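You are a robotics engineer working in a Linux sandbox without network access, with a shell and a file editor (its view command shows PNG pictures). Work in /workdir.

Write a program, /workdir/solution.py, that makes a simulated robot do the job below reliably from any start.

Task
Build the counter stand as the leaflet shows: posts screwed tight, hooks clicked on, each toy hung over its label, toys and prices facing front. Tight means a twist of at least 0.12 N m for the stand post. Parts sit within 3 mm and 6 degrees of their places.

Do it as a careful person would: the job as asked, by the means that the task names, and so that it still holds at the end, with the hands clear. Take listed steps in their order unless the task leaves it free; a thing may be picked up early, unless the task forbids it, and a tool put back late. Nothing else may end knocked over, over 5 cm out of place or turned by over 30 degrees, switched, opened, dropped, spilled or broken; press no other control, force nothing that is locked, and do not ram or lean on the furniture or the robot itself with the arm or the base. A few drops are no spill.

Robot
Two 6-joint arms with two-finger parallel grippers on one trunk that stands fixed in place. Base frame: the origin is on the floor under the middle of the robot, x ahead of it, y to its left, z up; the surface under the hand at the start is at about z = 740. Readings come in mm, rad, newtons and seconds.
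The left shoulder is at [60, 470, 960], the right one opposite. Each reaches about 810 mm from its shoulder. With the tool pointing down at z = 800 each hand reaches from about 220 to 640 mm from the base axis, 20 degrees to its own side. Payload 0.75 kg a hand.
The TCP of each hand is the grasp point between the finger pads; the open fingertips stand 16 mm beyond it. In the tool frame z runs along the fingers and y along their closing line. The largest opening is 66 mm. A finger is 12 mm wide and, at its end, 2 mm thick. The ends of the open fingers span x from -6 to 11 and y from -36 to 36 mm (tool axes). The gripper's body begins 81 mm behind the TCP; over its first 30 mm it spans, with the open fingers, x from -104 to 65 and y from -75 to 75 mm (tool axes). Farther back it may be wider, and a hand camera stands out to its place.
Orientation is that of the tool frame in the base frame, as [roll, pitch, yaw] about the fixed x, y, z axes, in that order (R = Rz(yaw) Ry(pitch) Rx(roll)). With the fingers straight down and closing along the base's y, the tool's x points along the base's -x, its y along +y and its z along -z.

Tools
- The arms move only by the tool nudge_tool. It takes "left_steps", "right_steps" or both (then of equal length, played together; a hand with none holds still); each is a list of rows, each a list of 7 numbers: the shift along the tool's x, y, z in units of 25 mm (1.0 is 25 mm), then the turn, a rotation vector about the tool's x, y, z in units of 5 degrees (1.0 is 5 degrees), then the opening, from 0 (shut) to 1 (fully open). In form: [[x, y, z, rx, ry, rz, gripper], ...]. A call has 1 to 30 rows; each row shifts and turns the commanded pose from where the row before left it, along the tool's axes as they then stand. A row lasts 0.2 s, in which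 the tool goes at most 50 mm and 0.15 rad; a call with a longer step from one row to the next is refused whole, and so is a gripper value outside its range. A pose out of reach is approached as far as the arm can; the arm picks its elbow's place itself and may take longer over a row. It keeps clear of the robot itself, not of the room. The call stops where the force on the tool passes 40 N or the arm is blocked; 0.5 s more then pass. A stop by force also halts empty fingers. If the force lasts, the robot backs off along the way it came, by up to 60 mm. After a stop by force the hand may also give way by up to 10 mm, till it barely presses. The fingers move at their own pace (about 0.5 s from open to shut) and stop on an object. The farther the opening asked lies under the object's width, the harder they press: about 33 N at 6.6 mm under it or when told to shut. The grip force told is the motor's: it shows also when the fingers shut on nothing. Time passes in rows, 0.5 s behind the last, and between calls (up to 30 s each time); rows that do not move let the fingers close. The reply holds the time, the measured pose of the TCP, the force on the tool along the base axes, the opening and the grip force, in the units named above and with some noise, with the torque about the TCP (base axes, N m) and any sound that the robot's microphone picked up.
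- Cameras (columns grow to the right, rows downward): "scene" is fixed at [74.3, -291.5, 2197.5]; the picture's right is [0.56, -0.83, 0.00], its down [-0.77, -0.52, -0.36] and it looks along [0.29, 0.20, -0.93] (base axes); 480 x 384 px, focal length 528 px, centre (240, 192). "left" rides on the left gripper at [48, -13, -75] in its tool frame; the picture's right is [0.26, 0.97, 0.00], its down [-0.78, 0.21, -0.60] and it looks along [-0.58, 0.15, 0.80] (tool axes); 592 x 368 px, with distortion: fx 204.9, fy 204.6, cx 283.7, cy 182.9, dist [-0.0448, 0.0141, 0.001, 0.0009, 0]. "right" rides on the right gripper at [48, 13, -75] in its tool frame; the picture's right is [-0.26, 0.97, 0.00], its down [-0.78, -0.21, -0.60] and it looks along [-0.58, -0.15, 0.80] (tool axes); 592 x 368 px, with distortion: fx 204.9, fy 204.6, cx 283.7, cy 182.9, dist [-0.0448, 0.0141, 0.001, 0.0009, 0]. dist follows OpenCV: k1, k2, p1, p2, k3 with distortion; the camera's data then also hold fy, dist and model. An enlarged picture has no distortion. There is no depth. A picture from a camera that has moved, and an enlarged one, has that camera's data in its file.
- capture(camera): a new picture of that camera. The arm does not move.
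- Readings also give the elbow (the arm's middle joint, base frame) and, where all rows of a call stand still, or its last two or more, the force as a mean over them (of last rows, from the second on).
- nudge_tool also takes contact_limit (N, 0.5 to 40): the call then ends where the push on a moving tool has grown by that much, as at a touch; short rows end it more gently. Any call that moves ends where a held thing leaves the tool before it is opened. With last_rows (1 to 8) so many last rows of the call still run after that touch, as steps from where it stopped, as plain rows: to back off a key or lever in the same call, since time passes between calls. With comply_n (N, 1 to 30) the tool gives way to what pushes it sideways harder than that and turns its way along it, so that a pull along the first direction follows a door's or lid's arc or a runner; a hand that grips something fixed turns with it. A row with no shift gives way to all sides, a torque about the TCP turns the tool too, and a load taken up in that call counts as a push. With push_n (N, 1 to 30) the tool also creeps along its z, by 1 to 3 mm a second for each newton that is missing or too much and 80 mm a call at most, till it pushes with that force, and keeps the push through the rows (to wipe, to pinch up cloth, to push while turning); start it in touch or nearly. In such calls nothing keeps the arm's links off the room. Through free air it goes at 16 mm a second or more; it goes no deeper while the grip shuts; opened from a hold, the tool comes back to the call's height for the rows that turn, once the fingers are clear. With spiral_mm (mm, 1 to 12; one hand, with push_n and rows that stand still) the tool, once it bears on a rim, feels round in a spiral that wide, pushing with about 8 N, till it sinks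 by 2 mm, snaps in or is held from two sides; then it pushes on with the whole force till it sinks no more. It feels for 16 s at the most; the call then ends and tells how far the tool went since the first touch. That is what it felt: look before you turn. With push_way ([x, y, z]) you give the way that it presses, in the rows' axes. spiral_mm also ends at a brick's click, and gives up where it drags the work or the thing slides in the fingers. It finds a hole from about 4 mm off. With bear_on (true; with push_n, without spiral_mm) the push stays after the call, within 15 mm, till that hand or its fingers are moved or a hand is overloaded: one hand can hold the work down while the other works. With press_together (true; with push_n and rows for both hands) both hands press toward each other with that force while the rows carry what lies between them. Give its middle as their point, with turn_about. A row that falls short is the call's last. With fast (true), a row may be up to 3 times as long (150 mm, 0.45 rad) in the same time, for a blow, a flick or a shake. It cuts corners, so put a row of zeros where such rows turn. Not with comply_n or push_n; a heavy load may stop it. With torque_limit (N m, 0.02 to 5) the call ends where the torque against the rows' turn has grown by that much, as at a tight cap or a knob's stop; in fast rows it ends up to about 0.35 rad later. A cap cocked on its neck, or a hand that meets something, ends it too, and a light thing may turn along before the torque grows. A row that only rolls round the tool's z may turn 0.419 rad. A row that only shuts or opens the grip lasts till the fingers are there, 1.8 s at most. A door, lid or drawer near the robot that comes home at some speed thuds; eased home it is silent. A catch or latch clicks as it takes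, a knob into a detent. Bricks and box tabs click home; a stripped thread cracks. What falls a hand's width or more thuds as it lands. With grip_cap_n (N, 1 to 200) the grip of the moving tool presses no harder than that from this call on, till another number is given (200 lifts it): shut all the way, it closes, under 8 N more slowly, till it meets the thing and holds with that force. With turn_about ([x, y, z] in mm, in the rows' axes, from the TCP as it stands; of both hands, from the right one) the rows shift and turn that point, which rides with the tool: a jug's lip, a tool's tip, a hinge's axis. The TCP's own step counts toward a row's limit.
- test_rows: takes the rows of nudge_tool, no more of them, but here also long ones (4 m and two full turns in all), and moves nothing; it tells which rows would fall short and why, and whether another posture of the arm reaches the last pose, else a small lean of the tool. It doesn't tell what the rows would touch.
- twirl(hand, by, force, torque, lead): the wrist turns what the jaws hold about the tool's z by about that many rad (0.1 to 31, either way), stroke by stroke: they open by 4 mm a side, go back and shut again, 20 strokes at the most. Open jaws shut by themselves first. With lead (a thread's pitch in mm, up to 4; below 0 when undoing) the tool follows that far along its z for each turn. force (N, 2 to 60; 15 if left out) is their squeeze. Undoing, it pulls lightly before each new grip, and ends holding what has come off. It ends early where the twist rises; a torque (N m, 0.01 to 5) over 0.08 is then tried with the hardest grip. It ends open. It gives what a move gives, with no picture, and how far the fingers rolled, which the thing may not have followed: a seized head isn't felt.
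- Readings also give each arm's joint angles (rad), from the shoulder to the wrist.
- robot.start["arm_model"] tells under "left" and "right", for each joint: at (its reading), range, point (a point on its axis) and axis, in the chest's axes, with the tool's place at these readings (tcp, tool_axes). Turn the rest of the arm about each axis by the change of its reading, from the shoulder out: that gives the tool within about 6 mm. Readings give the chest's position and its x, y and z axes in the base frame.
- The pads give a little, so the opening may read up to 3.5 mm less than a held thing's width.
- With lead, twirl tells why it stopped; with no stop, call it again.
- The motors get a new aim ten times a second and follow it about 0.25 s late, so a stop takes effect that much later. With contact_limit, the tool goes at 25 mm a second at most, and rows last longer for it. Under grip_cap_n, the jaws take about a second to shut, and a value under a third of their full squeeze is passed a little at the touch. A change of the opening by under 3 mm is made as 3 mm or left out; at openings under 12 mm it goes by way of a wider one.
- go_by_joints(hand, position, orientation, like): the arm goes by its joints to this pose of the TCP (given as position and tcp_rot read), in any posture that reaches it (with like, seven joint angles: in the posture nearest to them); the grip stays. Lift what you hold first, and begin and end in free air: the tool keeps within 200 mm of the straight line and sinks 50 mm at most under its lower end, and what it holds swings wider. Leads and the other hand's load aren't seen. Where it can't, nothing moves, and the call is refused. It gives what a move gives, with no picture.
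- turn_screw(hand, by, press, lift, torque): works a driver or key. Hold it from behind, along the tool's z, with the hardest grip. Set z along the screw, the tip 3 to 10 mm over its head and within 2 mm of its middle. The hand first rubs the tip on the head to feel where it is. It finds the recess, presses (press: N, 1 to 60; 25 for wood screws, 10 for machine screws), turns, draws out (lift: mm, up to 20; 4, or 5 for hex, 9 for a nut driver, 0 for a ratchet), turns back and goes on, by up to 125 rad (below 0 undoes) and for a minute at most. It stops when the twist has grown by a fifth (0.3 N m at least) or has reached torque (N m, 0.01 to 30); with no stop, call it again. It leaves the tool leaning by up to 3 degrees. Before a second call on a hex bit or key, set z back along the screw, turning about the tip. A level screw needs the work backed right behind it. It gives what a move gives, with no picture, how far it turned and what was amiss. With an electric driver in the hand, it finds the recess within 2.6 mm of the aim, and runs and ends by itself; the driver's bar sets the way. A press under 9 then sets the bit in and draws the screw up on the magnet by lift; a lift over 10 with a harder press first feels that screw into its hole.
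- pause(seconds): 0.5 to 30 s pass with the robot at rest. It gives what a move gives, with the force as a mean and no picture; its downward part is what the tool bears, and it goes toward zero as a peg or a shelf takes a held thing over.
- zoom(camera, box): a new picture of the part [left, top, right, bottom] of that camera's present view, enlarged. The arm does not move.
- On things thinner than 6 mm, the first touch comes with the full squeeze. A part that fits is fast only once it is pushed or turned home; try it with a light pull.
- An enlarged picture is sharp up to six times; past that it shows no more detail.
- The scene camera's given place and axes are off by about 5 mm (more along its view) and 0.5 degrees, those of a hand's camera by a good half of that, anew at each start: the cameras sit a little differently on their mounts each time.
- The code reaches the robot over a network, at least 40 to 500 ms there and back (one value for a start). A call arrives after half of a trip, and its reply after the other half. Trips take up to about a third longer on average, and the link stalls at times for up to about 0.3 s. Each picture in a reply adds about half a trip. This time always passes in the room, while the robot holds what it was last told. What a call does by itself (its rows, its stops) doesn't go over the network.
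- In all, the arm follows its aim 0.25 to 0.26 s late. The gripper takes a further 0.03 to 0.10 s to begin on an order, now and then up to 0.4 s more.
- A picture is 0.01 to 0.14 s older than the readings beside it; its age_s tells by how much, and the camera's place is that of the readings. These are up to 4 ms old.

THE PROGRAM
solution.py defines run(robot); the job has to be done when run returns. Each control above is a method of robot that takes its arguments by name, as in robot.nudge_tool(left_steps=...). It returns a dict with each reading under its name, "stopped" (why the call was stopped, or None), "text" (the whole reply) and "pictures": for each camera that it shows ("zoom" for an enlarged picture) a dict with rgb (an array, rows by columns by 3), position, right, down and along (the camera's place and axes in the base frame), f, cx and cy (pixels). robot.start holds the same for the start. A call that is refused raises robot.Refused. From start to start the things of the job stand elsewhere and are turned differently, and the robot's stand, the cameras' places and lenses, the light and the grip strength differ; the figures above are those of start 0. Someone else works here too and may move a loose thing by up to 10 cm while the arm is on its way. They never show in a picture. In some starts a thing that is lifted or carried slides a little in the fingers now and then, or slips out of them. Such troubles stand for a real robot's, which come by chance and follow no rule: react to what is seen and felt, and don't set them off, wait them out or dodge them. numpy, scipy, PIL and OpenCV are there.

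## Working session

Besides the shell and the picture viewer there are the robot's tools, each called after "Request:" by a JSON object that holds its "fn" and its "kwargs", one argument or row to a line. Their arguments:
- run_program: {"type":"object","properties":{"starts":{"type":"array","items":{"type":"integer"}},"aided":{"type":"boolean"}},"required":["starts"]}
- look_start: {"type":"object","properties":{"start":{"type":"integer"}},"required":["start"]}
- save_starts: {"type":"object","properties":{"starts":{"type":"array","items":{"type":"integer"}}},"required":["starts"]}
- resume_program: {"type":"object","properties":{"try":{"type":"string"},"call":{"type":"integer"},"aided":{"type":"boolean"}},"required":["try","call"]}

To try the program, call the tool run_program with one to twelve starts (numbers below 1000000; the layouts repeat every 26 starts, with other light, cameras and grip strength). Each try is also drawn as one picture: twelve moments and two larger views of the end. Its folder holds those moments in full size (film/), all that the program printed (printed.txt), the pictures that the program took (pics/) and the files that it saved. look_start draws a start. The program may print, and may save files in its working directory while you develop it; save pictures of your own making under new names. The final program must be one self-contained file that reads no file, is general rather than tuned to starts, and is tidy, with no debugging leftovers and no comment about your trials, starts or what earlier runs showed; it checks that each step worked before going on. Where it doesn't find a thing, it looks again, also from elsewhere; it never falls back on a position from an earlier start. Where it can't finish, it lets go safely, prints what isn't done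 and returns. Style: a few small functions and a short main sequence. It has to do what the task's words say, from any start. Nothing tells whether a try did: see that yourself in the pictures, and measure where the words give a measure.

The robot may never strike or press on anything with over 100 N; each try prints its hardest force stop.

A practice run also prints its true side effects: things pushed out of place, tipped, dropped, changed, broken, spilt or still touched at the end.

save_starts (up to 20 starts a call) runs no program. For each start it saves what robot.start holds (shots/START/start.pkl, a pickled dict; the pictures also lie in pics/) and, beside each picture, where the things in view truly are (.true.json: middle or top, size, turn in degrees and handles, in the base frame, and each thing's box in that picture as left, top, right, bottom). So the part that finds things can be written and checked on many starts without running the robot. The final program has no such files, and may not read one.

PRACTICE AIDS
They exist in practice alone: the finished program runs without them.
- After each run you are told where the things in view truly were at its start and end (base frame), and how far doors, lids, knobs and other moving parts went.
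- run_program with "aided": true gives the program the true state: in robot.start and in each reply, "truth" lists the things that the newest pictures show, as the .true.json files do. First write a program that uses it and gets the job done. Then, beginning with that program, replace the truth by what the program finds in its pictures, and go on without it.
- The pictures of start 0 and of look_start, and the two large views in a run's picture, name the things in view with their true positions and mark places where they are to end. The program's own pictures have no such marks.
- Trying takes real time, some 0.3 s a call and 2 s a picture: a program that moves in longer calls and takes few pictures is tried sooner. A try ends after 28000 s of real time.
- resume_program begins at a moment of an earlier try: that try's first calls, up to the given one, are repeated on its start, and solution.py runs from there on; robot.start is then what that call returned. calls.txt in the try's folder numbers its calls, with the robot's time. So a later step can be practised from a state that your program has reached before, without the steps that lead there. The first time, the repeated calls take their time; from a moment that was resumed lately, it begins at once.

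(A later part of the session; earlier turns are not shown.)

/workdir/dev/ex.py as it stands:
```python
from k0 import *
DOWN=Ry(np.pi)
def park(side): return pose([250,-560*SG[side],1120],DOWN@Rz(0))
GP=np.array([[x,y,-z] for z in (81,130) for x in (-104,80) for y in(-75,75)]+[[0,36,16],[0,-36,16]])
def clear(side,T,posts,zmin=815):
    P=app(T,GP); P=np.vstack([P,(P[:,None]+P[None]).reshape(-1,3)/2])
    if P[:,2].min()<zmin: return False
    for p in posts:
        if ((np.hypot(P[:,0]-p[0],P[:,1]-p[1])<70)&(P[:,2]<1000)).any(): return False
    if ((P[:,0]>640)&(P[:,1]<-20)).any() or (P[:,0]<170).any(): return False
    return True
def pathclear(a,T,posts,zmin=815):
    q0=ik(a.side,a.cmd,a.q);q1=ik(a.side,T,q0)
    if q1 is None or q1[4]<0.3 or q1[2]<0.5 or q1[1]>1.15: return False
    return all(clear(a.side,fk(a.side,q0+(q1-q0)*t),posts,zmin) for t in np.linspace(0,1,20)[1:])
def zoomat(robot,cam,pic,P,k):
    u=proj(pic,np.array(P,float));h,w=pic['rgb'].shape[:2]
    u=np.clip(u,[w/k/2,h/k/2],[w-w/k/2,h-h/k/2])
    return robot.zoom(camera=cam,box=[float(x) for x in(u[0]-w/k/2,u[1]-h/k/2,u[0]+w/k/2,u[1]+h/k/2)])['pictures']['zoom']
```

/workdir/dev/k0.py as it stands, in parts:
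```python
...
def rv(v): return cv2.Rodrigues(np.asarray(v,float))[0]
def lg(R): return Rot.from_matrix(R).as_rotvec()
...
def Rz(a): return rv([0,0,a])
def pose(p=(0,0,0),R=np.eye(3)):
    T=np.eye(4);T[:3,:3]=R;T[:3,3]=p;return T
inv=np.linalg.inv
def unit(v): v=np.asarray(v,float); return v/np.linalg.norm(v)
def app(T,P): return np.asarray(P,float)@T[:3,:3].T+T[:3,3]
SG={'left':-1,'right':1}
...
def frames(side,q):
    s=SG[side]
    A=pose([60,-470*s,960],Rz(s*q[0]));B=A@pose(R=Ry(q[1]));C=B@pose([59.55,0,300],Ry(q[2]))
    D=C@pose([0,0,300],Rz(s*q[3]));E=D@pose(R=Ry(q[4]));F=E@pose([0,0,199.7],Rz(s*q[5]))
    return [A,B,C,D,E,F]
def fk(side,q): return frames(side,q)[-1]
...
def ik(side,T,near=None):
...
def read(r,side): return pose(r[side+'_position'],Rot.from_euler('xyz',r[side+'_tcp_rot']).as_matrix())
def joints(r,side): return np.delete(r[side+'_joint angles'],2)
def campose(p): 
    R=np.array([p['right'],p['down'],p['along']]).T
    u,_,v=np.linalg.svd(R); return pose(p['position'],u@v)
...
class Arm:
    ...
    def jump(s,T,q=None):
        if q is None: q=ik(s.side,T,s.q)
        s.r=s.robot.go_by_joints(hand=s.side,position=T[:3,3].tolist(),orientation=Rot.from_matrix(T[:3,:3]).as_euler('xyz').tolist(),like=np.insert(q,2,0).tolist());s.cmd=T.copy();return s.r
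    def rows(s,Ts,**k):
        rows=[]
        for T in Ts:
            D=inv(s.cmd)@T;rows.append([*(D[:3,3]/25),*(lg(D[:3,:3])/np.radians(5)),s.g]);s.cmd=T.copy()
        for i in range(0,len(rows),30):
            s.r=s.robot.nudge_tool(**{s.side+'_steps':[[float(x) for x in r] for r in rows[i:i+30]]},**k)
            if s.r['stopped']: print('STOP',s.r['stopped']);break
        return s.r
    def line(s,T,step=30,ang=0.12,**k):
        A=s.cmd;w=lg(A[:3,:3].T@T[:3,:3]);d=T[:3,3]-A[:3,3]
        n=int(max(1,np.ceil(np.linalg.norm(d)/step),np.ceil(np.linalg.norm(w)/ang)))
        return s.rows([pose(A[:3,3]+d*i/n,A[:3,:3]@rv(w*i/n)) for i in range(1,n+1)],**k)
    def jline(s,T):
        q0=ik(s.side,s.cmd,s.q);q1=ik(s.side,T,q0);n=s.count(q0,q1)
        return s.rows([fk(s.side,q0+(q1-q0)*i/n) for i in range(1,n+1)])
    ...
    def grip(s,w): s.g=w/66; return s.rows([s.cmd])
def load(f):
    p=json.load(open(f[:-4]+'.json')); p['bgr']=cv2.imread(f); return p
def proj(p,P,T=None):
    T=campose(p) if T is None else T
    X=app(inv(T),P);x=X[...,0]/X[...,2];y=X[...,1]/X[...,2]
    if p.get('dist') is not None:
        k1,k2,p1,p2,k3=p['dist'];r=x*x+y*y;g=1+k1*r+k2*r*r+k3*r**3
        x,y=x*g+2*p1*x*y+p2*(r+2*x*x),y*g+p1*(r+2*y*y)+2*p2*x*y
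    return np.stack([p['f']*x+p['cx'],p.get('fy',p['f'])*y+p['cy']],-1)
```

```bash
cd /workdir; cat > dev/v0.py <<'E'
from k0 import *
from scipy.spatial import ConvexHull
def box(x0,x1,y0,y1,z0,z1): return np.array([[x,y,z] for x in(x0,x1) for y in(y0,y1) for z in(z0,z1)],float)
def ring(r,z,x=0,y=0,n=24):
    a=(np.arange(n)+.5)*2*np.pi/n; r=r*(1+(np.pi/n)**2/6); return np.stack([x+r*np.cos(a),y+r*np.sin(a),z+0*a],1)
def lathe(prof,x=0,y=0): return np.vstack([ring(r,z,x,y) for r,z in prof])
def prism(outline,axis,a,b): return np.vstack([np.insert(np.array(outline,float),axis,v,1) for v in(a,b)])
def rod(a,b,r):
    a,b=np.array(a,float),np.array(b,float);z=unit(b-a);x=np.array([1.,0,0]);R=np.array([x,np.cross(z,x),z])
    c=ring(r,0,n=16)@R;return np.vstack([c+a,c+b])
def rect(x0,x1,y0,y1,axis,v): return np.insert(np.array([[x0,y0],[x1,y0],[x1,y1],[x0,y1]],float),axis,v,1)
class Shape:
    def __init__(s,solids,marks=()):
        s.V=np.vstack(list(solids)+[m for m,n in marks]);E=[];N=[];planes=[];k=0
        for P in solids:
            h=ConvexHull(P);eq=h.equations
            planes.append(np.unique(eq.round(5),axis=0))
            for f,(tri,nb) in enumerate(zip(h.simplices,h.neighbors)):
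                for j,g in enumerate(nb):
                    if g>f and eq[f,:3]@eq[g,:3]<0.9995: E.append(np.delete(tri,j)+k);N.append([eq[f,:3],eq[g,:3]])
            k+=len(P)
        for m,n in marks:
            for i in range(len(m)): E.append([k+i,k+(i+1)%len(m)]);N.append([n,np.multiply(n,.5)])
            k+=len(m)
        s.E=np.array(E);s.N=np.array(N,float);s.sharp=(s.N[:,0]*s.N[:,1]).sum(1)<0.8
        s.planes=np.vstack(planes);s.first=np.cumsum([0]+[len(p) for p in planes[:-1]])
    def hides(s,P,eye,grow):
        a=P@s.planes[:,:3].T+s.planes[:,3]-grow;b=(eye-P)@s.planes[:,:3].T+1e-9;t=-a/b
        lo=np.maximum.reduceat(np.where(b<0,t,0),s.first,1).clip(0);hi=np.minimum.reduceat(np.where(b>0,t,1),s.first,1).clip(None,1)
        return (lo<hi).any(1)
    def samples(s,pic,T,gap=5,occ=()):
        eye=inv(T)[:3,3];A,B=s.V[s.E[:,0]],s.V[s.E[:,1]]
        f=np.einsum('ijk,ik->ij',s.N,eye-A)>0;sil=f[:,0]!=f[:,1]
        e=np.flatnonzero(sil|(f[:,0]&s.sharp));a,b=app(T,A[e]),app(T,B[e])
        L=np.linalg.norm(a/np.linalg.norm(a,axis=1)[:,None]-b/np.linalg.norm(b,axis=1)[:,None],axis=1)*pic['f']+1e-6
        c=np.cumsum(L);at=np.arange(gap/2,c[-1],gap);k=np.searchsorted(c,at);t=(c[k]-at)/L[k];e=e[k]
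        P=A[e]+(B-A)[e]*t[:,None];X=app(T,P);u=cproj(pic,X);h,w=pic['rgb'].shape[:2]
        ok=(X[:,2]>15)&(np.abs(X[:,:2]).max(1)<1.7*X[:,2])&(u>3).all(1)&(u<[w-4,h-4]).all(1)&~s.hides(P,eye,-0.12)
        for o,To,g in occ: ok&=~o.hides(app(inv(To),X),inv(To)[:3,3],g)
        return s.E[e[ok]],t[ok],sil[e[ok]]
I4=np.eye(4)
def cproj(pic,X): return proj(pic,X,I4)-OFF
OFF=0.5
def pts(V,E,t): return V[E[:,0]]+(V[E[:,1]]-V[E[:,0]])*t[:,None]
def prep(pic):
    if 'im' not in pic: pic['im']=cv2.GaussianBlur(np.sqrt(pic['rgb'].astype('f4')+10)*20,(0,0),0.6)
    return pic['im']
def profiles(pic,u,n,L):
    im=prep(pic);d=np.arange(-L-1,L+1.01,.5);t=n[:,::-1]*[1,-1];v=0
    for k in(-1.5,0,1.5):
        m=((u+k*t)[:,None]+n[:,None]*d[:,None]).astype('f4');v=v+cv2.remap(im,m[...,0],m[...,1],cv2.INTER_CUBIC,borderMode=cv2.BORDER_REPLICATE)/3
    return d[1:-1],np.linalg.norm(v[:,2:]-v[:,:-2],axis=2)
def match(pic,V,E,t,T,L):
    P=pts(V,E,t);u=cproj(pic,app(T,P));n=(cproj(pic,app(T,pts(V,E,t+1e-3)))-u)[:,::-1]*[1,-1];n/=np.linalg.norm(n,axis=1)[:,None]+1e-12
    d,g=profiles(pic,u,n,np.ceil(L));a,b,c=g[:,:-2],g[:,1:-1],g[:,2:]
    pos=d[1:-1]+.25*(a-c)/np.minimum(a+c-2*b,-1e-6)
    sc=np.where((b>a)&(b>=c)&(b>3),b/(b+15),0)*np.exp(-(d[1:-1]/L)**2);j=sc.argmax(1);i=np.arange(len(j))
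    return u+n*pos[i,j].clip(-L-1,L+1)[:,None],n,sc[i,j]
def tw(x): return pose(x[:3],rv(x[3:]))
def bundle(views,make,p0,free,Ls=(8,5,3,2,1.5,1.5),sig=2):
    """views: dicts pic,T(cam<-obj),occ. make(p)->solids,marks"""
    p=dict(p0);vert=lambda p:(lambda s,m:np.vstack(list(s)+[a for a,_ in m]))(*make(p))
    for L in Ls:
        S=Shape(*make(p));dV=[(vert({**p,k:p[k]+.01})-S.V) for k in free];nf=len(free)
        H=np.zeros((nf+6*len(views),)*2);g=np.zeros(len(H))
        H[:nf,:nf]=np.eye(nf)/sig**2;g[:nf]=[(p0[k]-p[k])/sig**2 for k in free];H[nf:,nf:]=np.diag(np.tile([1e-2]*3+[1e2]*3,len(views)))
        for i,v in enumerate(views):
            pic,T=v['pic'],v['T'];E,t,sil=S.samples(pic,T,3,v.get('occ',()));v['q']=0;v['n']=len(t)
            if len(t)<10: continue
            z,n,w=match(pic,S.V,E,t,T,L);f=lambda V,T:((cproj(pic,app(T,pts(V,E,t)))-z)*n).sum(1)
            r=f(S.V,T);J=np.array([(f(S.V+d,T)-r)/.01 for d in dV]+[(f(S.V,T@tw(e*1e-4))-r)/1e-4 for e in np.eye(6)]).T
            v['q']=np.mean((w>.1)&(abs(r)<.8));v['rms']=np.median(abs(r));rr=r
            for _ in range(4):
                W=w/(1+(rr/(L/4))**2);K=J[:,nf:];rr=r-K@np.linalg.solve(K.T*W@K+np.diag([1e-2]*3+[1e2]*3),K.T@(W*r))
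            ix=np.r_[:nf,nf+6*i:nf+6*i+6];H[np.ix_(ix,ix)]+=J.T*W@J;g[ix]-=J.T@(W*r);v['H']=K.T*W@K
        x=np.linalg.solve(H,g)
        for k,d in zip(free,x): p[k]+=d
        for i,v in enumerate(views): v['T']=v['T']@tw(x[nf+6*i:nf+6*i+6])
    sd=np.sqrt(np.diag(inv(H)))[:nf]
    if free: print(' '.join('%s=%.2f(%.2f)'%(k,p[k],e) for k,e in zip(free,sd)))
    return p
def draw(pic,items,k=1,im=None):
    if im is None: im=cv2.resize(pic['rgb'][:,:,::-1],None,fx=k,fy=k,interpolation=cv2.INTER_CUBIC)
    for S,T in items:
        E,t,sil=S.samples(pic,T,3/k)
        for u in (cproj(pic,app(T,pts(S.V,E,t)))+.5)*k-.5: im[int(round(u[1])),int(round(u[0]))]=(0,255,0)
    return im
def grid(ims,cols,f):
    h=max(i.shape[0] for i in ims);w=max(i.shape[1] for i in ims);M=np.zeros((h*((len(ims)-1)//cols+1),w*cols,3),'u1')
    for k,i in enumerate(ims): M[k//cols*h:k//cols*h+i.shape[0],k%cols*w:k%cols*w+i.shape[1]]=i
    cv2.imwrite('/workdir/tmp/'+f,M)
def search(pic,S,Ts,R,occ=()):
    im=cv2.GaussianBlur(prep(pic),(0,0),1);gx=cv2.Sobel(im,-1,1,0)/8;gy=cv2.Sobel(im,-1,0,1)/8;maps=[]
    tot=(gx*gx+gy*gy).sum(2)
    for a in np.arange(8)*np.pi/8:
        e=((gx*np.cos(a)+gy*np.sin(a))**2).sum(2);m=(e/(tot+9))*(e/(tot+1e-3))**3
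        maps.append(np.pad(cv2.GaussianBlur(cv2.dilate(m.astype('f4'),np.ones((3,3))),(0,0),1),R))
    best=(-1,)
    for T in Ts:
        E,t,sil=S.samples(pic,T,8,occ)
        if len(t)<10: continue
        u=cproj(pic,app(T,pts(S.V,E,t)));d=cproj(pic,app(T,pts(S.V,E,t+1e-3)))-u;b=np.round(np.arctan2(-d[:,0],d[:,1])*8/np.pi).astype(int)%8
        acc=sum(maps[k][y:y+2*R+1,x:x+2*R+1] for k,(x,y) in zip(b,np.round(u).astype(int)))/(len(t)+10)
        _,m,_,(x,y)=cv2.minMaxLoc(acc)
        if m>best[0]:
            c=unit(app(T,pts(S.V,E,t)).mean(0));c2=unit(c/c[2]+np.array([x-R,y-R,0])/pic['f'])
            best=(m,pose(R=rv(np.cross(c,c2)))@T)
    return best
def base(p):
    t=p['t'];return [box(-192,192,-p['w'],p['w'],0,t)]+[lathe([(p['r'],t-1),(p['r'],24),(p['r']-1,25)],x*p['sx'],p['sy']) for x in(-1,1)],[(rect(x*p['lx']-p['lw'],x*p['lx']+p['lw'],p['l0'],p['l1'],2,t),[0,0,1]) for x in(-3,-1,1,3)]
BASE=dict(t=14,w=68,r=4,sx=172,sy=45,lx=42.5,lw=33,l0=-60,l1=-24)
E
cat > tmp/e1.py <<'E'
import sys;sys.path.insert(0,'/workdir/dev')
from v0 import *
np.set_printoptions(precision=2,suppress=True,linewidth=200)
fing=Shape([np.array([[x,s*y,z] for z,xs,ys in[(16,(-5,6),(33,35)),(-45,(-32,32),(36,58)),(-85,(-32,32),(36,58))] for x in xs for y in ys]) for s in(1,-1)])
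out={}
for s in (5,21,31):
    D=pickle.load(open(f'runs/006_start{s}/data.pkl','rb'));b=D['truth'][0]
    B=pose([*b['centre'][:2],740],Rz(np.radians(b['yaw'])));S=Shape(*base(BASE));vs=[]
    for d in D['data']:
        C=campose(d['pic']);occ=[(fing,inv(C)@read(d['r'],d['side']),3)];T=inv(C)@B
        for R in (30,8):
            T=search(d['pic'],S,[pose([0,0,z],Rz(a))@T for a in np.linspace(-1,1,7)*R/300 for z in(-R/3,0,R/3)],R,occ)[1]
        vs.append(dict(pic=d['pic'],T=T,occ=occ,d=d))
    bundle(vs,base,BASE,[],(4,3,2,2))
    good=[v for v in vs if v['q']>.6];print(len(good))
    bundle(good,base,BASE,list(BASE),(2,1.5,1.5,1))
    out[s]=[dict(side=v['d']['side'],cmd=v['d']['cmd'],r=v['d']['r'],C=campose(v['pic']),Ct=B@inv(v['T']),H=v['H'],B=B,q=v['q']) for v in good]
    for o in out[s][::7]:
        T=read(o['r'],o['side']);E=o['Ct']@inv(o['C'])@T
        print(o['side'],joints(o['r'],o['side']),'dp',E[:3,3]-T[:3,3],'rot w',np.degrees(lg(E[:3,:3]@T[:3,:3].T)),'tool',np.degrees(lg(T[:3,:3].T@E[:3,:3])),round(o['q'],2))
pickle.dump(out,open('tmp/err.pkl','wb'))
E
time python3 tmp/e1.py
```

```text
90
t=11.04(0.16) w=67.82(0.08) r=3.60(0.13) sx=172.01(0.17) sy=42.22(0.21) lx=42.60(0.03) lw=32.52(0.05) l0=-59.18(0.09) l1=-24.24(0.08)
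left [ 0.56 -0.01  2.09 -0.79  0.32 -1.75] dp [-2.93 -1.47  5.11] rot w [-1.79  0.16  0.35] tool [-0.95 -0.1  -1.57] 0.89
left [-0.2   0.12  2.22  1.02  1.46 -0.64] dp [ 3.42  5.04 -1.51] rot w [-0.14 -0.97  2.28] tool [ 0.44 -2.44 -0.17] 0.95
left [ 0.33 -0.13  1.95  0.05  1.05 -1.33] dp [0.62 0.24 4.29] rot w [-1.74 -1.14  0.89] tool [-1.37 -1.41 -1.12] 0.86
left [ 1.13  0.89  0.87 -0.98  1.31 -2.4 ] dp [-3.47 -3.39 -1.26] rot w [-1.57  1.31 -0.42] tool [-1.94 -0.27 -0.74] 0.94
left [ 1.14  0.17  2.19 -1.52  0.97 -0.39] dp [-4.33  2.69 -2.06] rot w [-1.01  1.92  0.59] tool [ 1.02 -1.65 -1.14] 0.98
left [ 0.63 -0.04  2.28 -0.23  0.53 -0.47] dp [1.39 0.65 3.48] rot w [-1.9  -0.12  1.11] tool [ 0.09 -1.39 -1.71] 0.92
left [ 0.18  0.36  1.33  0.5   1.77 -0.4 ] dp [3.72 2.87 4.86] rot w [-1.48 -0.72  1.29] tool [ 0.9  -1.88 -0.21] 0.97
right [ 0.53  0.67  1.25  0.62  1.26 -0.01] dp [ 4.41 -6.77  7.88] rot w [ 0.82  5.1  -3.5 ] tool [-2.86  1.94  5.2 ] 0.8
right [-0.01  0.17  1.62  0.9   0.91  2.68] dp [ 2.62 -1.87  5.74] rot w [ 5.51  3.25 -1.87] tool [ 3.09 -0.2   5.9 ] 0.97
right [0.75 0.7  0.85 0.35 1.59 0.36] dp [ 3.02 -9.35  5.79] rot w [-0.38  4.62 -3.32] tool [-1.89  3.14  4.37] 0.91
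right [ 0.96  0.21  1.81 -0.07  0.87  0.32] dp [  3.92 -12.11  -2.34] rot w [ 0.27  4.04 -5.7 ] tool [-1.27  2.88  6.24] 0.97
right [ 0.76 -0.09  2.06 -0.02  0.91 -0.31] dp [ 2.84 -7.95 -4.03] rot w [ 1.23  4.09 -5.44] tool [-2.77  1.4   6.18] 0.97
right [ 1.1   1.01  0.79 -0.6   1.63  0.11] dp [  3.85 -13.05  -1.54] rot w [ 0.68  1.32 -5.77] tool [-2.62  3.27  4.23] 0.97
90
t=11.60(0.19) w=67.96(0.08) r=3.41(0.13) sx=171.98(0.18) sy=42.35(0.22) lx=42.61(0.03) lw=32.35(0.05) l0=-59.02(0.10) l1=-24.41(0.08)
left [ 0.92 -0.16  1.9  -0.29  1.16 -0.49] dp [ 1.5   2.54 -2.2 ] rot w [-1.16  0.22  1.93] tool [ 0.16 -0.37 -2.23] 0.92
left [ 0.63  0.71  0.55  0.16  2.08 -0.25] dp [4.77 2.99 6.09] rot w [0.66 1.35 1.91] tool [ 1.01  0.93 -2.01] 0.94
left [ 0.17 -0.1   1.66  0.19  1.   -2.38] dp [ 0.31 -0.84  0.74] rot w [-1.2   0.21  1.68] tool [-0.29  0.16 -2.05] 0.95
left [ 1.    0.65  1.27 -0.69  0.59 -2.88] dp [ 0.1  -0.02  1.96] rot w [-1.71  1.21  1.44] tool [-0.46  0.04 -2.49] 0.93
left [ 0.93  0.58  0.79 -0.4   1.91 -0.76] dp [0.85 2.62 1.94] rot w [-0.65 -0.23  1.8 ] tool [ 0.43 -0.26 -1.86] 0.83
left [ 0.76  0.46  1.4  -0.26  1.06 -1.  ] dp [0.42 2.08 0.47] rot w [-0.95  0.08  2.02] tool [ 0.   -0.26 -2.22] 0.94
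left [0.75 0.68 1.12 0.51 1.02 1.01] dp [-1.92  0.83  1.94] rot w [-0.23  1.34  1.71] tool [ 0.18  0.34 -2.15] 0.83
right [ 0.01  0.29  1.77  0.97  1.51 -0.02] dp [ -3.63   1.91 -10.18] rot w [-1.77 -1.88  0.42] tool [ 1.71 -1.41 -1.39] 0.84
right [-0.01  0.31  1.81  0.91  1.54 -0.43] dp [-3.45  2.62 -9.39] rot w [-1.87 -1.82  0.63] tool [ 2.32 -0.56 -1.23] 0.85
right [ 0.04  0.46  1.52  0.59  1.6  -0.75] dp [-3.37  3.62 -6.94] rot w [-1.72 -2.29  0.63] tool [ 2.73 -0.07 -1.06] 0.89
right [-0.02 -0.19  2.21  1.06  1.36  0.04] dp [ 0.34  0.08 -8.98] rot w [-1.82 -1.17  0.31] tool [ 1.51 -1.07 -1.17] 0.89
right [ 1.13  0.61  0.59 -0.16  1.63  2.05] dp [1.1  8.13 4.83] rot w [ 1.04 -1.86  0.35] tool [-2.11 -0.09 -0.44] 0.9
right [0.93 0.46 0.89 0.05 1.93 0.6 ] dp [-0.26  7.69 -1.34] rot w [ 0.85 -2.3   0.43] tool [ 0.   -2.47 -0.33] 0.97
90
t=10.99(0.18) w=68.07(0.09) r=3.43(0.13) sx=171.90(0.18) sy=42.02(0.23) lx=42.58(0.03) lw=32.22(0.05) l0=-59.06(0.10) l1=-24.66(0.08)
left [ 0.56 -0.01  2.1  -0.79  0.31 -1.75] dp [-3.2  -1.78  0.66] rot w [-1.53  0.36  0.07] tool [-0.92 -0.37 -1.23] 0.86
left [-0.2   0.11  2.22  1.02  1.45 -0.64] dp [ 6.86  2.02 -3.79] rot w [ 0.03 -0.76  2.42] tool [ 0.29 -2.48 -0.45] 0.94
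left [ 0.33 -0.12  1.94  0.05  1.05 -1.33] dp [9.56 5.09 9.96] rot w [-1.85  1.32  0.64] tool [ 1.07 -1.7  -1.24] 0.76
left [ 1.12  0.89  0.87 -0.98  1.31 -2.42] dp [-2.18  0.41 -4.25] rot w [-1.4   1.82 -0.37] tool [-2.16 -0.7  -0.52] 0.97
left [ 1.13  0.17  2.2  -1.54  0.96 -0.39] dp [-0.64  2.91 -5.06] rot w [-0.95  2.84  0.16] tool [ 1.13 -2.63 -0.91] 0.97
left [ 0.63 -0.04  2.27 -0.24  0.54 -0.47] dp [ 2.95 -1.34 -0.44] rot w [-2.1  -0.21  0.72] tool [ 0.15 -1.73 -1.41] 0.93
left [ 0.18  0.37  1.32  0.5   1.78 -0.4 ] dp [13.01  2.15  6.46] rot w [-1.37  1.15  1.37] tool [ 1.9  -0.55 -1.06] 0.9
right [ 0.53  0.68  1.25  0.63  1.26 -0.01] dp [ 9.21 -3.68  6.59] rot w [ 0.91  5.88 -3.59] tool [-3.22  2.48  5.64] 0.96
right [-0.01  0.18  1.61  0.9   0.91  2.68] dp [2.45 3.37 1.59] rot w [ 5.29  3.85 -1.55] tool [ 3.01 -0.92  5.95] 0.95
right [0.76 0.69 0.86 0.35 1.59 0.36] dp [ 5.46 -6.15  0.16] rot w [ 0.01  4.32 -3.2 ] tool [-2.12  2.77  4.09] 0.95
right [ 0.96  0.21  1.81 -0.07  0.89  0.31] dp [ 7.91 -9.53 -5.13] rot w [ 0.62  3.92 -5.27] tool [-1.62  2.57  5.85] 0.95
right [ 0.76 -0.1   2.07 -0.01  0.92 -0.31] dp [ 4.54 -8.62  8.73] rot w [ 0.94  5.9  -5.74] tool [-4.14  2.55  6.72] 0.85
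right [ 1.1   0.99  0.82 -0.59  1.61  0.11] dp [  7.43 -11.46  -5.22] rot w [ 0.96  1.47 -5.41] tool [-2.84  2.87  4.01] 0.91
real	0m39.315s
user	0m36.027s
sys	0m4.100s
```

```bash
cd /workdir; python3 - <<'E'
s=open('dev/v0.py').read()
s=s.replace("""    im=prep(pic);d=np.arange(-L-1""","""    if 'lin' not in pic: pic['lin']=cv2.GaussianBlur((pic['rgb'].astype('f4')/255)**GAM,(0,0),0.6)
    im=pic['lin'];d=np.arange(-L-1""")
s=s.replace("return d[1:-1],np.linalg.norm(v[:,2:]-v[:,:-2],axis=2)","return d[1:-1],np.linalg.norm(v[:,2:]-v[:,:-2],axis=2),255/GAM/(v[:,2:-2].mean(2).clip(0)+.003)**(1-1/GAM)")
s=s.replace("d,g=profiles","d,g,gain=profiles").replace("sc=np.where((b>a)&(b>=c)&(b>3),b/(b+15),0)","k=b*gain;sc=np.where((b>a)&(b>=c)&(k>3),k/(k+15),0)").replace("OFF=0.5","import os\nOFF=float(os.environ.get('OFF',0.5));GAM=float(os.environ.get('GAM',2.2))")
s=s.replace("BASE=dict(t=14,w=68,r=4,sx=172,sy=45","BASE=dict(t=12,w=68,r=4,sx=172,sy=42")
open('dev/v0.py','w').write(s)
E
python3 tmp/e1.py | grep t=
cat > tmp/e2.py <<'E'
import sys;sys.path.insert(0,'/workdir/dev')
from v0 import *
from scipy.optimize import least_squares
np.set_printoptions(precision=2,suppress=True,linewidth=200)
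out=pickle.load(open('tmp/err.pkl','rb'))
AX=[2,1,1,2,1,2]
def grav(side,q):
    F=frames(side,q);cm=[(1,.8,[20,0,200]),(2,.5,[0,0,100]),(3,.4,[0,0,-50]),(4,.1,[0,0,40]),(5,.6,[-10,0,-100])]
    return np.array([sum(np.cross(app(F[k],c)-F[j][:3,3],[0,0,-9.81e-3*m]) for k,m,c in cm if k>=j)@F[j][:3,AX[j]] for j in range(6)])
def ut(T): return np.r_[T[:3,3],lg(T[:3,:3])]
for s in out:
  for side in SG:
    os_=[o for o in out[s] if o['side']==side]
    for o in os_: o['T']=read(o['r'],side);o['j']=ik(side,o['T'],joints(o['r'],side));o['g']=grav(side,o['j']);o['M']=inv(o['T'])@o['C'];o['L']=np.linalg.cholesky(o['H']).T
    d=np.pi/180
    def model(x,o):
        q=o['j']+x[:6]*d+np.r_[0,x[12:16],0]*o['g']*d+x[22:28]*d*o['j']+x[28:34]*d*np.sin(2*o['j'])+x[34:40]*d*np.cos(2*o['j'])
        return o['B']@tw(x[16:22]*[1,1,1,d,d,d])@inv(o['B'])@fk(side,q)@o['M']@tw(x[6:12]*[1,1,1,d,d,d])
    for n in (12,16,22,28,40):
        pad=lambda x:np.r_[x,np.zeros(40-n)]
        f=lambda x:np.r_[np.concatenate([o['L']@ut(inv(inv(o['Ct'])@o['B'])@inv(model(pad(x),o))@o['B']) for o in os_]),x/np.r_[[4]*6,[3]*3,[.3]*3,[2]*28][:n]]
        r=least_squares(f,np.zeros(n),loss='soft_l1',max_nfev=15)
        e=np.array([ut(inv(model(pad(r.x),o)@inv(o['M']))@o['Ct']@inv(o['M'])) for o in os_])*[1,1,1,1/d,1/d,1/d]
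        print(s,side,n,'cost %.0f'%r.cost,'med',np.median(abs(e),0)*1.48, r.x if n in(16,) else '')
E
time python3 tmp/e2.py
```

```text
t=11.79(0.13) w=67.59(0.08) r=3.95(0.11) sx=172.36(0.15) sy=41.76(0.18) lx=42.67(0.03) lw=33.08(0.04) l0=-59.89(0.09) l1=-23.87(0.07)
t=12.30(0.15) w=67.51(0.08) r=3.96(0.11) sx=172.39(0.15) sy=41.91(0.18) lx=42.69(0.03) lw=33.09(0.04) l0=-59.92(0.09) l1=-23.91(0.08)
t=11.34(0.13) w=67.93(0.08) r=3.59(0.11) sx=172.13(0.16) sy=41.42(0.18) lx=42.61(0.03) lw=32.64(0.05) l0=-59.64(0.10) l1=-24.45(0.08)
5 left 12 cost 163 med [1.57 2.29 2.69 0.45 0.39 0.16] 
5 left 16 cost 233 med [1.3  2.5  1.59 0.36 0.2  0.15] [-0.42 -1.32  0.87  1.53 -1.48 -0.08  0.27 -0.09 -1.12 -0.    0.3   0.04  0.05  0.02 -0.68  0.45]
5 left 22 cost 424 med [2.18 1.33 5.37 0.29 0.25 0.2 ] 
5 left 28 cost 142 med [0.53 1.46 0.99 0.24 0.2  0.14] 
5 left 40 cost 350 med [1.38 1.63 2.27 0.24 0.25 0.24] 
5 right 12 cost 291 med [2.79 2.67 2.31 0.51 0.78 0.3 ] 
5 right 16 cost 410 med [2.39 2.29 2.27 0.47 0.8  0.24] [-1.7  -0.28 -0.14  2.84  2.33  1.42 -0.15 -0.    0.11  0.13 -1.19  1.02  0.02 -0.03 -0.57 -0.08]
5 right 22 cost 210 med [1.47 1.39 1.42 0.28 0.42 0.12] 
5 right 28 cost 608 med [3.83 2.26 2.28 0.49 0.7  0.5 ] 
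5 right 40 cost 361 med [2.1  2.63 1.7  0.53 0.63 0.25] 
21 left 12 cost 113 med [1.54 1.73 3.39 0.42 0.41 0.19] 
21 left 16 cost 87 med [1.31 1.59 2.58 0.29 0.32 0.12] [-0.11 -0.35 -0.02  0.33  0.03  1.92  0.88 -0.48 -2.64  0.12  0.13  0.04  0.03  0.02 -0.35  0.15]
21 left 22 cost 48 med [1.1  1.1  1.59 0.25 0.17 0.09] 
21 left 28 cost 56 med [0.89 0.71 1.33 0.22 0.18 0.11] 
21 left 40 cost 99 med [0.94 0.92 1.25 0.22 0.2  0.14] 
21 right 12 cost 287 med [3.12 1.95 1.92 0.37 0.57 0.3 ] 
21 right 16 cost 330 med [1.45 2.8  1.62 0.36 0.38 0.23] [ 1.19 -0.26  0.27 -1.62 -1.58  0.17  0.13  0.01 -0.29 -0.16  0.37  0.35  0.02 -0.05  0.61  0.01]
21 right 22 cost 435 med [1.41 1.93 3.57 0.22 0.41 0.24] 
21 right 28 cost 510 med [1.77 1.98 1.21 0.27 0.37 0.25] 
21 right 40 cost 232 med [1.4  1.61 1.07 0.31 0.32 0.22] 
31 left 12 cost 244 med [2.27 3.24 3.03 0.65 0.62 0.2 ] 
31 left 16 cost 212 med [1.92 3.1  2.84 0.57 0.4  0.2 ] [-0.39 -0.99  0.64  1.49 -1.38 -0.26  0.47  0.41 -0.96 -0.27  0.13 -0.08  0.08  0.03 -0.64  0.46]
31 left 22 cost 156 med [1.87 2.2  2.12 0.45 0.32 0.2 ] 
31 left 28 cost 138 med [1.57 2.12 1.94 0.47 0.36 0.18] 
31 left 40 cost 215 med [1.83 2.11 1.99 0.51 0.38 0.21] 
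31 right 12 cost 308 med [3.67 2.2  2.45 0.38 0.76 0.38] 
31 right 16 cost 200 med [2.6  1.59 2.23 0.25 0.61 0.28] [-1.57  0.79 -0.23  3.05  2.66  3.81 -2.01  1.67  6.44 -0.27  0.48 -0.88 -0.07 -0.15 -0.4  -0.43]
31 right 22 cost 76 med [0.91 1.01 1.33 0.12 0.16 0.14] 
31 right 28 cost 1370 med [7.79 3.17 4.25 1.06 1.72 1.27] 
31 right 40 cost 554 med [2.47 1.7  2.27 0.42 0.46 0.34] 
real	0m57.475s
user	1m4.815s
sys	0m0.052s
```

```bash
cd /workdir; cat > tmp/e2.py <<'E'
import sys;sys.path.insert(0,'/workdir/dev')
from v0 import *
np.set_printoptions(precision=2,suppress=True,linewidth=220)
out=pickle.load(open('tmp/err.pkl','rb'))
AX=[2,1,1,2,1,2];d=np.pi/180;U=np.array([1,1,1,d,d,d])
def grav(side,q):
    F=frames(side,q);cm=[(1,.8,[20,0,200]),(2,.5,[0,0,100]),(3,.4,[0,0,-50]),(4,.1,[0,0,40]),(5,.6,[-10,0,-100])]
    return np.array([sum(np.cross(app(F[k],c)-F[j][:3,3],[0,0,-9.81e-3*m]) for k,m,c in cm if k>=j)@F[j][:3,AX[j]] for j in range(6)])
def ut(T): return np.r_[T[:3,3],lg(T[:3,:3])]
def Ad(T):
    R=T[:3,:3];return np.block([[R,np.cross(T[:3,3],R.T).T],[np.zeros((3,3)),R]])
def feats(o,side):
    T=read(o['r'],side);q=ik(side,T,joints(o['r'],side));F=frames(side,q);g=grav(side,q)
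    J=np.array([Ad(inv(T)@f)[:,3+a] for f,a in zip(F,AX)]).T*d
    qc=ik(side,o['cmd'],q);gt=-T[2,:3]
    return dict(off=(J,3),mount=(Ad(inv(T)@o['C'])*U,[2,2,2,.2,.2,.2]),tool=(np.diag(U),[10,10,10,3,3,3]),grav=((J*g)[:,1:],[.5,.5,2,2,5]),base=(Ad(inv(T)@pose([60,-470*SG[side],960]))*U,[10,10,10,1,1,1]),
      lash=((J*np.tanh(g/.05))[:,1:],1),lag=(J*np.tanh((qc-q)/.003),1),lin=(J*(q-[.5,.3,1.6,0,1.2,0]),1),full=(np.hstack([Ad(inv(T)@f)*U for f in F[:5]]),[2,2,2,.3,.3,.3]*5),
      gt=(np.hstack([np.diag(U)*x for x in gt]),[5,5,5,1,1,1]*3),s2=(np.hstack([J*np.sin(2*q),J*np.cos(2*q)]),.5))
sets=[x.split() for x in sys.argv[1:]]
for names in sets:
 print(names)
 for s in out:
  for side in SG:
    os_=[o for o in out[s] if o['side']==side and o['q']>.8];A=[];y=[];W=[]
    for o in os_:
        f=feats(o,side);T=read(o['r'],side)
        A.append(np.hstack([f[n][0] for n in names]));sd=np.concatenate([np.ones(f[n][0].shape[1])*f[n][1] for n in names])
        y.append(ut(inv(T)@o['Ct']@inv(o['C'])@T));K=Ad(inv(o['B'])@o['Ct']@inv(o['C'])@T@pose(R=rv(-y[-1][3:])));W.append(np.linalg.cholesky(inv(inv(K.T@o['H']@K)+np.diag((U*[.3,.3,.3,.05,.05,.05])**2))).T)
    A,y,W=map(np.array,(A,y,W));w=np.ones(len(y))
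    for _ in range(20):
        M=(W@A*w[:,None,None]).reshape(-1,len(sd));b=((W@y[...,None])[...,0]*w[:,None]).ravel();x=np.linalg.solve(M.T@M+np.diag(.3/sd**2),M.T@b)
        e=y-A@x;c=((W@e[...,None])**2).sum((1,2));w=1/np.sqrt(1+c/10)
    print(s,side[0],'chi %.1f'%np.median(c),'med',np.median(abs(e/U),0)*1.48,x if names is sets[-1] else '')
E
python3 tmp/e2.py "off mount" "off mount tool" "off mount tool grav"  "off mount tool grav base full"  "off mount tool grav base lash" "off mount tool grav base lag" "off mount tool grav base lin s2"  "off tool grav base"
```

```text
['off', 'mount']
5 l chi 3.4 med [1.44 1.98 2.33 0.39 0.33 0.17] 
5 r chi 9.1 med [2.87 2.5  2.3  0.49 0.62 0.26] 
21 l chi 2.7 med [1.5  1.56 3.21 0.39 0.36 0.19] 
21 r chi 8.6 med [2.56 1.9  2.08 0.29 0.55 0.29] 
31 l chi 6.6 med [2.03 2.81 2.67 0.62 0.56 0.19] 
31 r chi 8.6 med [3.3  2.02 2.56 0.36 0.79 0.33] 
['off', 'mount', 'tool']
5 l chi 3.4 med [1.44 1.98 2.37 0.39 0.33 0.17] 
5 r chi 9.0 med [2.88 2.5  2.3  0.48 0.62 0.25] 
21 l chi 2.7 med [1.5  1.55 3.24 0.39 0.36 0.19] 
21 r chi 8.4 med [2.61 1.92 2.08 0.3  0.55 0.28] 
31 l chi 6.6 med [2.04 2.81 2.68 0.62 0.56 0.19] 
31 r chi 8.6 med [3.29 2.04 2.59 0.36 0.8  0.33] 
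['off', 'mount', 'tool', 'grav']
5 l chi 2.5 med [1.36 1.68 2.34 0.35 0.28 0.13] 
5 r chi 6.0 med [2.03 1.59 1.9  0.29 0.57 0.13] 
21 l chi 1.9 med [1.17 1.23 2.45 0.26 0.29 0.11] 
21 r chi 5.5 med [1.63 2.17 1.48 0.32 0.33 0.2 ] 
31 l chi 4.2 med [1.43 2.8  2.39 0.47 0.4  0.17] 
31 r chi 5.1 med [2.61 1.01 1.89 0.22 0.57 0.25] 
['off', 'mount', 'tool', 'grav', 'base', 'full']
5 l chi 1.0 med [0.8  0.81 0.96 0.17 0.16 0.09] 
5 r chi 0.6 med [0.58 0.85 0.68 0.1  0.12 0.13] 
21 l chi 0.8 med [0.67 0.82 0.86 0.19 0.15 0.07] 
21 r chi 1.0 med [0.98 0.95 0.72 0.14 0.13 0.16] 
31 l chi 1.7 med [1.08 1.49 1.35 0.35 0.29 0.12] 
31 r chi 1.0 med [0.85 1.06 0.93 0.12 0.16 0.13] 
['off', 'mount', 'tool', 'grav', 'base', 'lash']
5 l chi 1.2 med [0.89 0.93 1.28 0.15 0.18 0.09] 
5 r chi 1.3 med [0.73 0.76 0.87 0.13 0.11 0.1 ] 
21 l chi 0.8 med [0.97 0.78 1.26 0.16 0.15 0.08] 
21 r chi 1.1 med [0.96 0.97 0.71 0.18 0.13 0.12] 
31 l chi 2.0 med [1.19 1.56 1.56 0.36 0.33 0.12] 
31 r chi 1.7 med [1.15 0.92 1.12 0.13 0.19 0.13] 
['off', 'mount', 'tool', 'grav', 'base', 'lag']
5 l chi 1.3 med [0.84 0.93 1.2  0.17 0.18 0.09] 
5 r chi 1.3 med [0.67 0.76 0.9  0.14 0.11 0.12] 
21 l chi 0.8 med [0.83 0.79 1.35 0.15 0.16 0.07] 
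21 r chi 1.2 med [1.01 1.02 0.68 0.16 0.14 0.15] 
31 l chi 2.1 med [1.15 1.53 1.59 0.35 0.33 0.12] 
31 r chi 1.7 med [1.08 0.97 1.05 0.13 0.18 0.14] 
['off', 'mount', 'tool', 'grav', 'base', 'lin', 's2']
5 l chi 1.0 med [0.94 0.84 1.28 0.17 0.2  0.1 ] 
5 r chi 1.1 med [0.62 0.65 0.89 0.15 0.11 0.12] 
21 l chi 0.7 med [0.67 0.84 1.19 0.17 0.17 0.08] 
21 r chi 1.0 med [0.93 0.78 0.73 0.15 0.17 0.11] 
31 l chi 1.9 med [1.11 1.66 1.32 0.32 0.3  0.12] 
31 r chi 1.4 med [0.95 0.85 1.13 0.15 0.18 0.15] 
['off', 'tool', 'grav', 'base']
5 l chi 1.3 med [0.85 0.91 1.25 0.16 0.18 0.1 ] [ 0.51 -0.26  0.23 -1.49 -1.29  0.08  1.54  2.05 -3.78 -0.11  0.05  0.08 -0.01 -0.04 -0.03 -0.04 -0.77 -3.39  1.24 -0.95 -0.09  0.13  0.06]
5 r chi 1.3 med [0.68 0.73 0.89 0.13 0.1  0.11] [-0.78 -0.03  0.38  3.    2.56  1.83  1.29 -0.6  -3.6   0.02  0.14  1.83  0.02 -0.08  0.07 -0.15 -0.16  9.76 -3.01 -3.11  0.23 -0.42 -0.09]
21 l chi 0.9 med [0.97 0.76 1.24 0.16 0.15 0.08] [ 0.18 -0.23 -0.23 -0.33  0.13 -0.92  1.69  0.35 -0.28 -0.25  0.07 -0.92 -0.02 -0.02 -0.11 -0.04  0.55 -2.02  1.42  0.06  0.14  0.38  0.02]
21 r chi 1.4 med [0.97 1.01 0.71 0.18 0.14 0.16] [ 0.44 -0.13 -0.3  -1.73 -1.6  -0.17 -1.04  1.08 -1.47 -0.02  0.01 -0.17  0.01 -0.05 -0.03 -0.04 -0.79 -7.93  2.89 -1.71  0.06  0.24  0.05]
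31 l chi 2.0 med [1.2  1.53 1.58 0.35 0.33 0.11] [ 0.46 -0.17  0.17 -1.45 -1.29  0.16 -1.52  1.96  0.7  -0.12 -0.25  0.16 -0.04 -0.04  0.01  0.02  0.35 -3.88  2.63  1.83  0.09  0.47  0.05]
31 r chi 1.7 med [1.14 0.89 1.13 0.13 0.18 0.14] [-0.77 -0.01  0.35  3.14  2.59  1.7  -3.45 -1.99  1.26 -0.08 -0.26  1.7   0.   -0.09 -0.01 -0.18 -0.12  9.16 -2.25 -1.15  0.06 -0.17 -0.09]
```

```bash
cd /workdir
cat > solution.py <<'E'
import sys;sys.path.insert(0,'/workdir/dev')
from ex import *
np.set_printoptions(precision=1,suppress=True,linewidth=220)
def run(robot):
    A={s:Arm(robot,s) for s in SG}
    for s,a in A.items(): a.line(pose(a.T[:3,3]+[0,0,60],DOWN));a.jump(park(s))
    a=A['right'];s='right'
    def show(n,ref=None):
        ref=a.cmd if ref is None else ref
        print(n,a.r['t'],'dq',(ik(s,a.T,a.q)-ik(s,ref,a.q))*1e3,'dp',a.T[:3,3]-ref[:3,3],'F',a.r[s+'_wrist_force'],a.r[s+'_moment'])
    for q in ([.5,.3,1.6,0,1.2,0],[.8,.9,.8,.8,.9,1.5],[.2,-.1,2.1,-.5,1.0,-1],[.5,.3,1.6,0,1.2,0]):
        a.jline(fk(s,q));show('arr')
        for t in (.5,1,3,10,30): a.r=robot.pause(seconds=t);show('   ')
    T=a.cmd.copy()
    for d in (1,2,4,8,8,4,0):
        a.rows([pose([d,0,0])@T]);show('x%d'%d,T)
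    for d in (2,4,8,8,0):
        a.rows([pose([0,0,d])@T]);show('z%d'%d,T)
    for k in range(4):
        a.line(pose([0,0,-8])@a.cmd,step=2);show('down')
    a.grip(0);show('shut')
    a.line(pose([300,-430,775],DOWN));show('over')
    a.line(pose([300,-430,740],DOWN),step=2,contact_limit=3);show('touch');print(a.r['stopped'],a.T[:3,3])
    a.rows([a.cmd]*3);show('still');a.r=robot.pause(seconds=3);show('p')
    a.line(pose([0,0,20])@a.cmd);show('up');print(a.T[:3,3])
    a.rows([a.cmd]*15,push_n=10);show('push');print(a.r['text'])
    a.rows([a.cmd]*3);show('still');a.r=robot.pause(seconds=3);show('p')
    a.line(pose([0,0,20])@a.cmd);show('up');print(a.T[:3,3])
    a.line(pose([0,0,-12])@a.cmd)
    for k in range(10):
        a.line(pose([0,0,-3])@a.cmd);show('press');print(a.T[:3,3])
    a.line(pose([0,0,50])@a.cmd)
E
```

```text
(no output)
```

Request:
{"fn": "run_program", "kwargs": {
  "starts": [5]
}}

```text
start 5: the program ran to its end; ended at 259 s after 66 calls; force stops 2, the hardest at 43 N; side effects: none; picture: runs/008_start5/film.png
truly, at the start (base frame, mm): stand base middle [525.0, 50.0, 752.0], turned -90.0 degrees; hook bar middle [410.0, 50.0, 765.0], turned -90.0 degrees; yellow toy card middle [592.0, 489.0, 751.0], turned -10.0 degrees; blue toy card middle [269.0, 470.0, 751.0], turned 88.0 degrees; green toy card middle [666.0, 324.0, 751.0], turned 69.0 degrees; pink toy card middle [458.0, 490.0, 755.0], turned -112.0 degrees; price ticket holder middle [285.0, -294.0, 753.0], turned -50.0 degrees; price ticket holder middle [463.0, -347.0, 753.0], turned -50.0 degrees; price ticket holder middle [454.0, -262.0, 753.0], turned 33.0 degrees; price ticket holder middle [274.0, -98.0, 753.0], turned -94.0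 degrees; header sign middle [322.0, 50.0, 770.0], turned -90.0 degrees; stand post middle [585.0, 413.0, 864.0], turned -90.0 degrees; stand post middle [585.0, 337.0, 864.0], turned -90.0 degrees; display hook middle [587.0, -162.0, 750.0], turned 164.0 degrees; display hook middle [556.0, -262.0, 782.0], turned -90.0 degrees; display hook middle [556.0, -308.0, 782.0], turned -90.0 degrees
truly, at the end (base frame, mm): stand base middle [525.0, 50.0, 752.0], turned -90.0 degrees; hook bar middle [410.0, 50.0, 765.0], turned -90.0 degrees; yellow toy card middle [592.0, 489.0, 751.0], turned -10.0 degrees; blue toy card middle [269.0, 470.0, 751.0], turned 88.0 degrees; green toy card middle [666.0, 324.0, 751.0], turned 69.0 degrees; pink toy card middle [458.0, 490.0, 755.0], turned -112.0 degrees; price ticket holder middle [285.0, -294.0, 753.0], turned -50.0 degrees; price ticket holder middle [463.0, -347.0, 753.0], turned -50.0 degrees; price ticket holder middle [454.0, -262.0, 753.0], turned 33.0 degrees; price ticket holder middle [274.0, -98.0, 753.0], turned -94.0 degrees; header sign middle [322.0, 50.0, 770.0], turned -90.0 degrees; stand post middle [585.0, 413.0, 864.0], turned -90.0 degrees; stand post middle [585.0, 337.0, 864.0], turned -90.0 degrees; display hook middle [587.0, -162.0, 750.0], turned 164.0 degrees; display hook middle [556.0, -262.0, 782.0], turned -90.0 degrees; display hook middle [556.0, -308.0, 782.0], turned -90.0 degrees
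right_tcp_rot: [-3.14, -0.002, -3.138]
right_wrist_force: [-0.4, -1.0, 5.0]
right_mean force: [-2.46, -0.77, 6.93]
right_moment: [0.0, 0.01, 0.01]
right_width: 0.0
right_gripper_force: 20.0
right_joint angles: [0.164, 0.258, 0.0, 2.51, -0.005, 0.377, 0.166]
right_elbow: [192.9, -447.8, 1234.9]
right joints allow a turn about the tool's z of: [2.793, -3.142]
chest position: [0.1, 0.1, 960.0]
chest axes: [[1.0, 0.0, 0.0001], [0.0, 1.0, -0.0001], [-0.0001, 0.0001, 1.0]]
still 244.0 dq [ -1.1  19.5  -2.2  -3.4 -15.1  -1.5] dp [ 0.2 -0.5 -4.5] F [-2.0, 0.1, 3.7] [0.0, -0.03, 0.01]
p 247.6 dq [ -1.1  19.1  -2.2  -3.4 -14.7  -1.5] dp [ 0.2 -0.5 -4.4] F [-1.5, -0.4, 3.7] [0.0, -0.02, -0.01]
up 248.4 dq [ -0.1  34.9   0.9  -3.  -21.4  -1. ] dp [-2.5 -0.7 -8.6] F [0.9, -0.8, -2.3] [0.0, -0.03, 0.05]
[ 297.5 -430.7  771.4]
press 250.1 dq [  0.1  19.   -2.   -3.2 -14.8  -0.5] dp [ 0.2 -0.2 -4.4] F [-1.7, -0.9, 0.9] [-0.02, 0.04, 0.0]
[ 300.2 -430.2  760.6]
press 250.9 dq [  1.7  17.2  -2.5  -4.2 -14.4   2. ] dp [ 0.6  0.2 -3.9] F [-0.9, 0.1, 1.9] [-0.02, 0.06, 0.03]
[ 300.6 -429.8  758.1]
press 251.7 dq [  0.7  15.4  -3.2  -4.3 -12.    1.2] dp [ 0.8  0.  -3.4] F [-3.1, -2.7, 9.5] [-0.08, 0.01, 0.0]
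[ 300.8 -430.   755.6]
press 252.5 dq [ 0.5  3.3 -1.9 -5.2 -3.1  1.8] dp [ 0.9 -0.1 -0.6] F [-4.7, -2.8, 22.2] [-0.06, 0.09, 0.02]
[ 300.9 -430.1  755.4]
press 253.3 dq [-0.4 -7.6 -2.3 -5.2  8.2  0.9] dp [ 1.1 -0.3  2.1] F [-9.7, -2.8, 35.9] [-0.11, 0.27, -0.03]
[ 301.1 -430.3  755.1]
STOP stopped in row 1 (right hand): the force on the tool passed its limit at 43 N (the readings are from after the stop); the commanded pose is now the measured one
press 254.2 dq [  5.9 -22.9  -3.9  -4.3  27.    1.2] dp [1.  1.3 6. ] F [0.0, -0.5, 1.8] [0.04, 0.0, -0.02]
[ 301.  -428.7  756. ]
press 255.2 dq [  5.6 -34.6  -2.6  -5.2  35.4   2.8] dp [1.2 1.2 8.7] F [-3.3, 0.0, 14.8] [-0.06, 0.15, -0.03]
[ 301.2 -428.8  755.7]
press 256.0 dq [  5.4 -45.4  -3.   -5.2  46.8   2.6] dp [ 1.5  1.2 11.4] F [-7.3, -0.5, 30.2] [-0.07, 0.26, -0.03]
[ 301.5 -428.8  755.4]
STOP stopped in row 1 (right hand): the force on the tool passed its limit at 40 N (the readings are from after the stop); the commanded pose is now the measured one
press 257.1 dq [  6.  -59.8  -3.   -4.3  63.1   2.4] dp [ 1.3  1.4 14.9] F [-2.0, 0.2, 3.1] [-0.02, 0.05, 0.05]
[ 301.3 -428.6  755.9]
press 257.9 dq [  5.8 -71.7  -1.   -5.2  71.    2.1] dp [ 1.4  1.3 17.6] F [-5.2, -0.1, 19.4] [-0.09, 0.21, -0.07]
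[ 301.4 -428.7  755.6]
```

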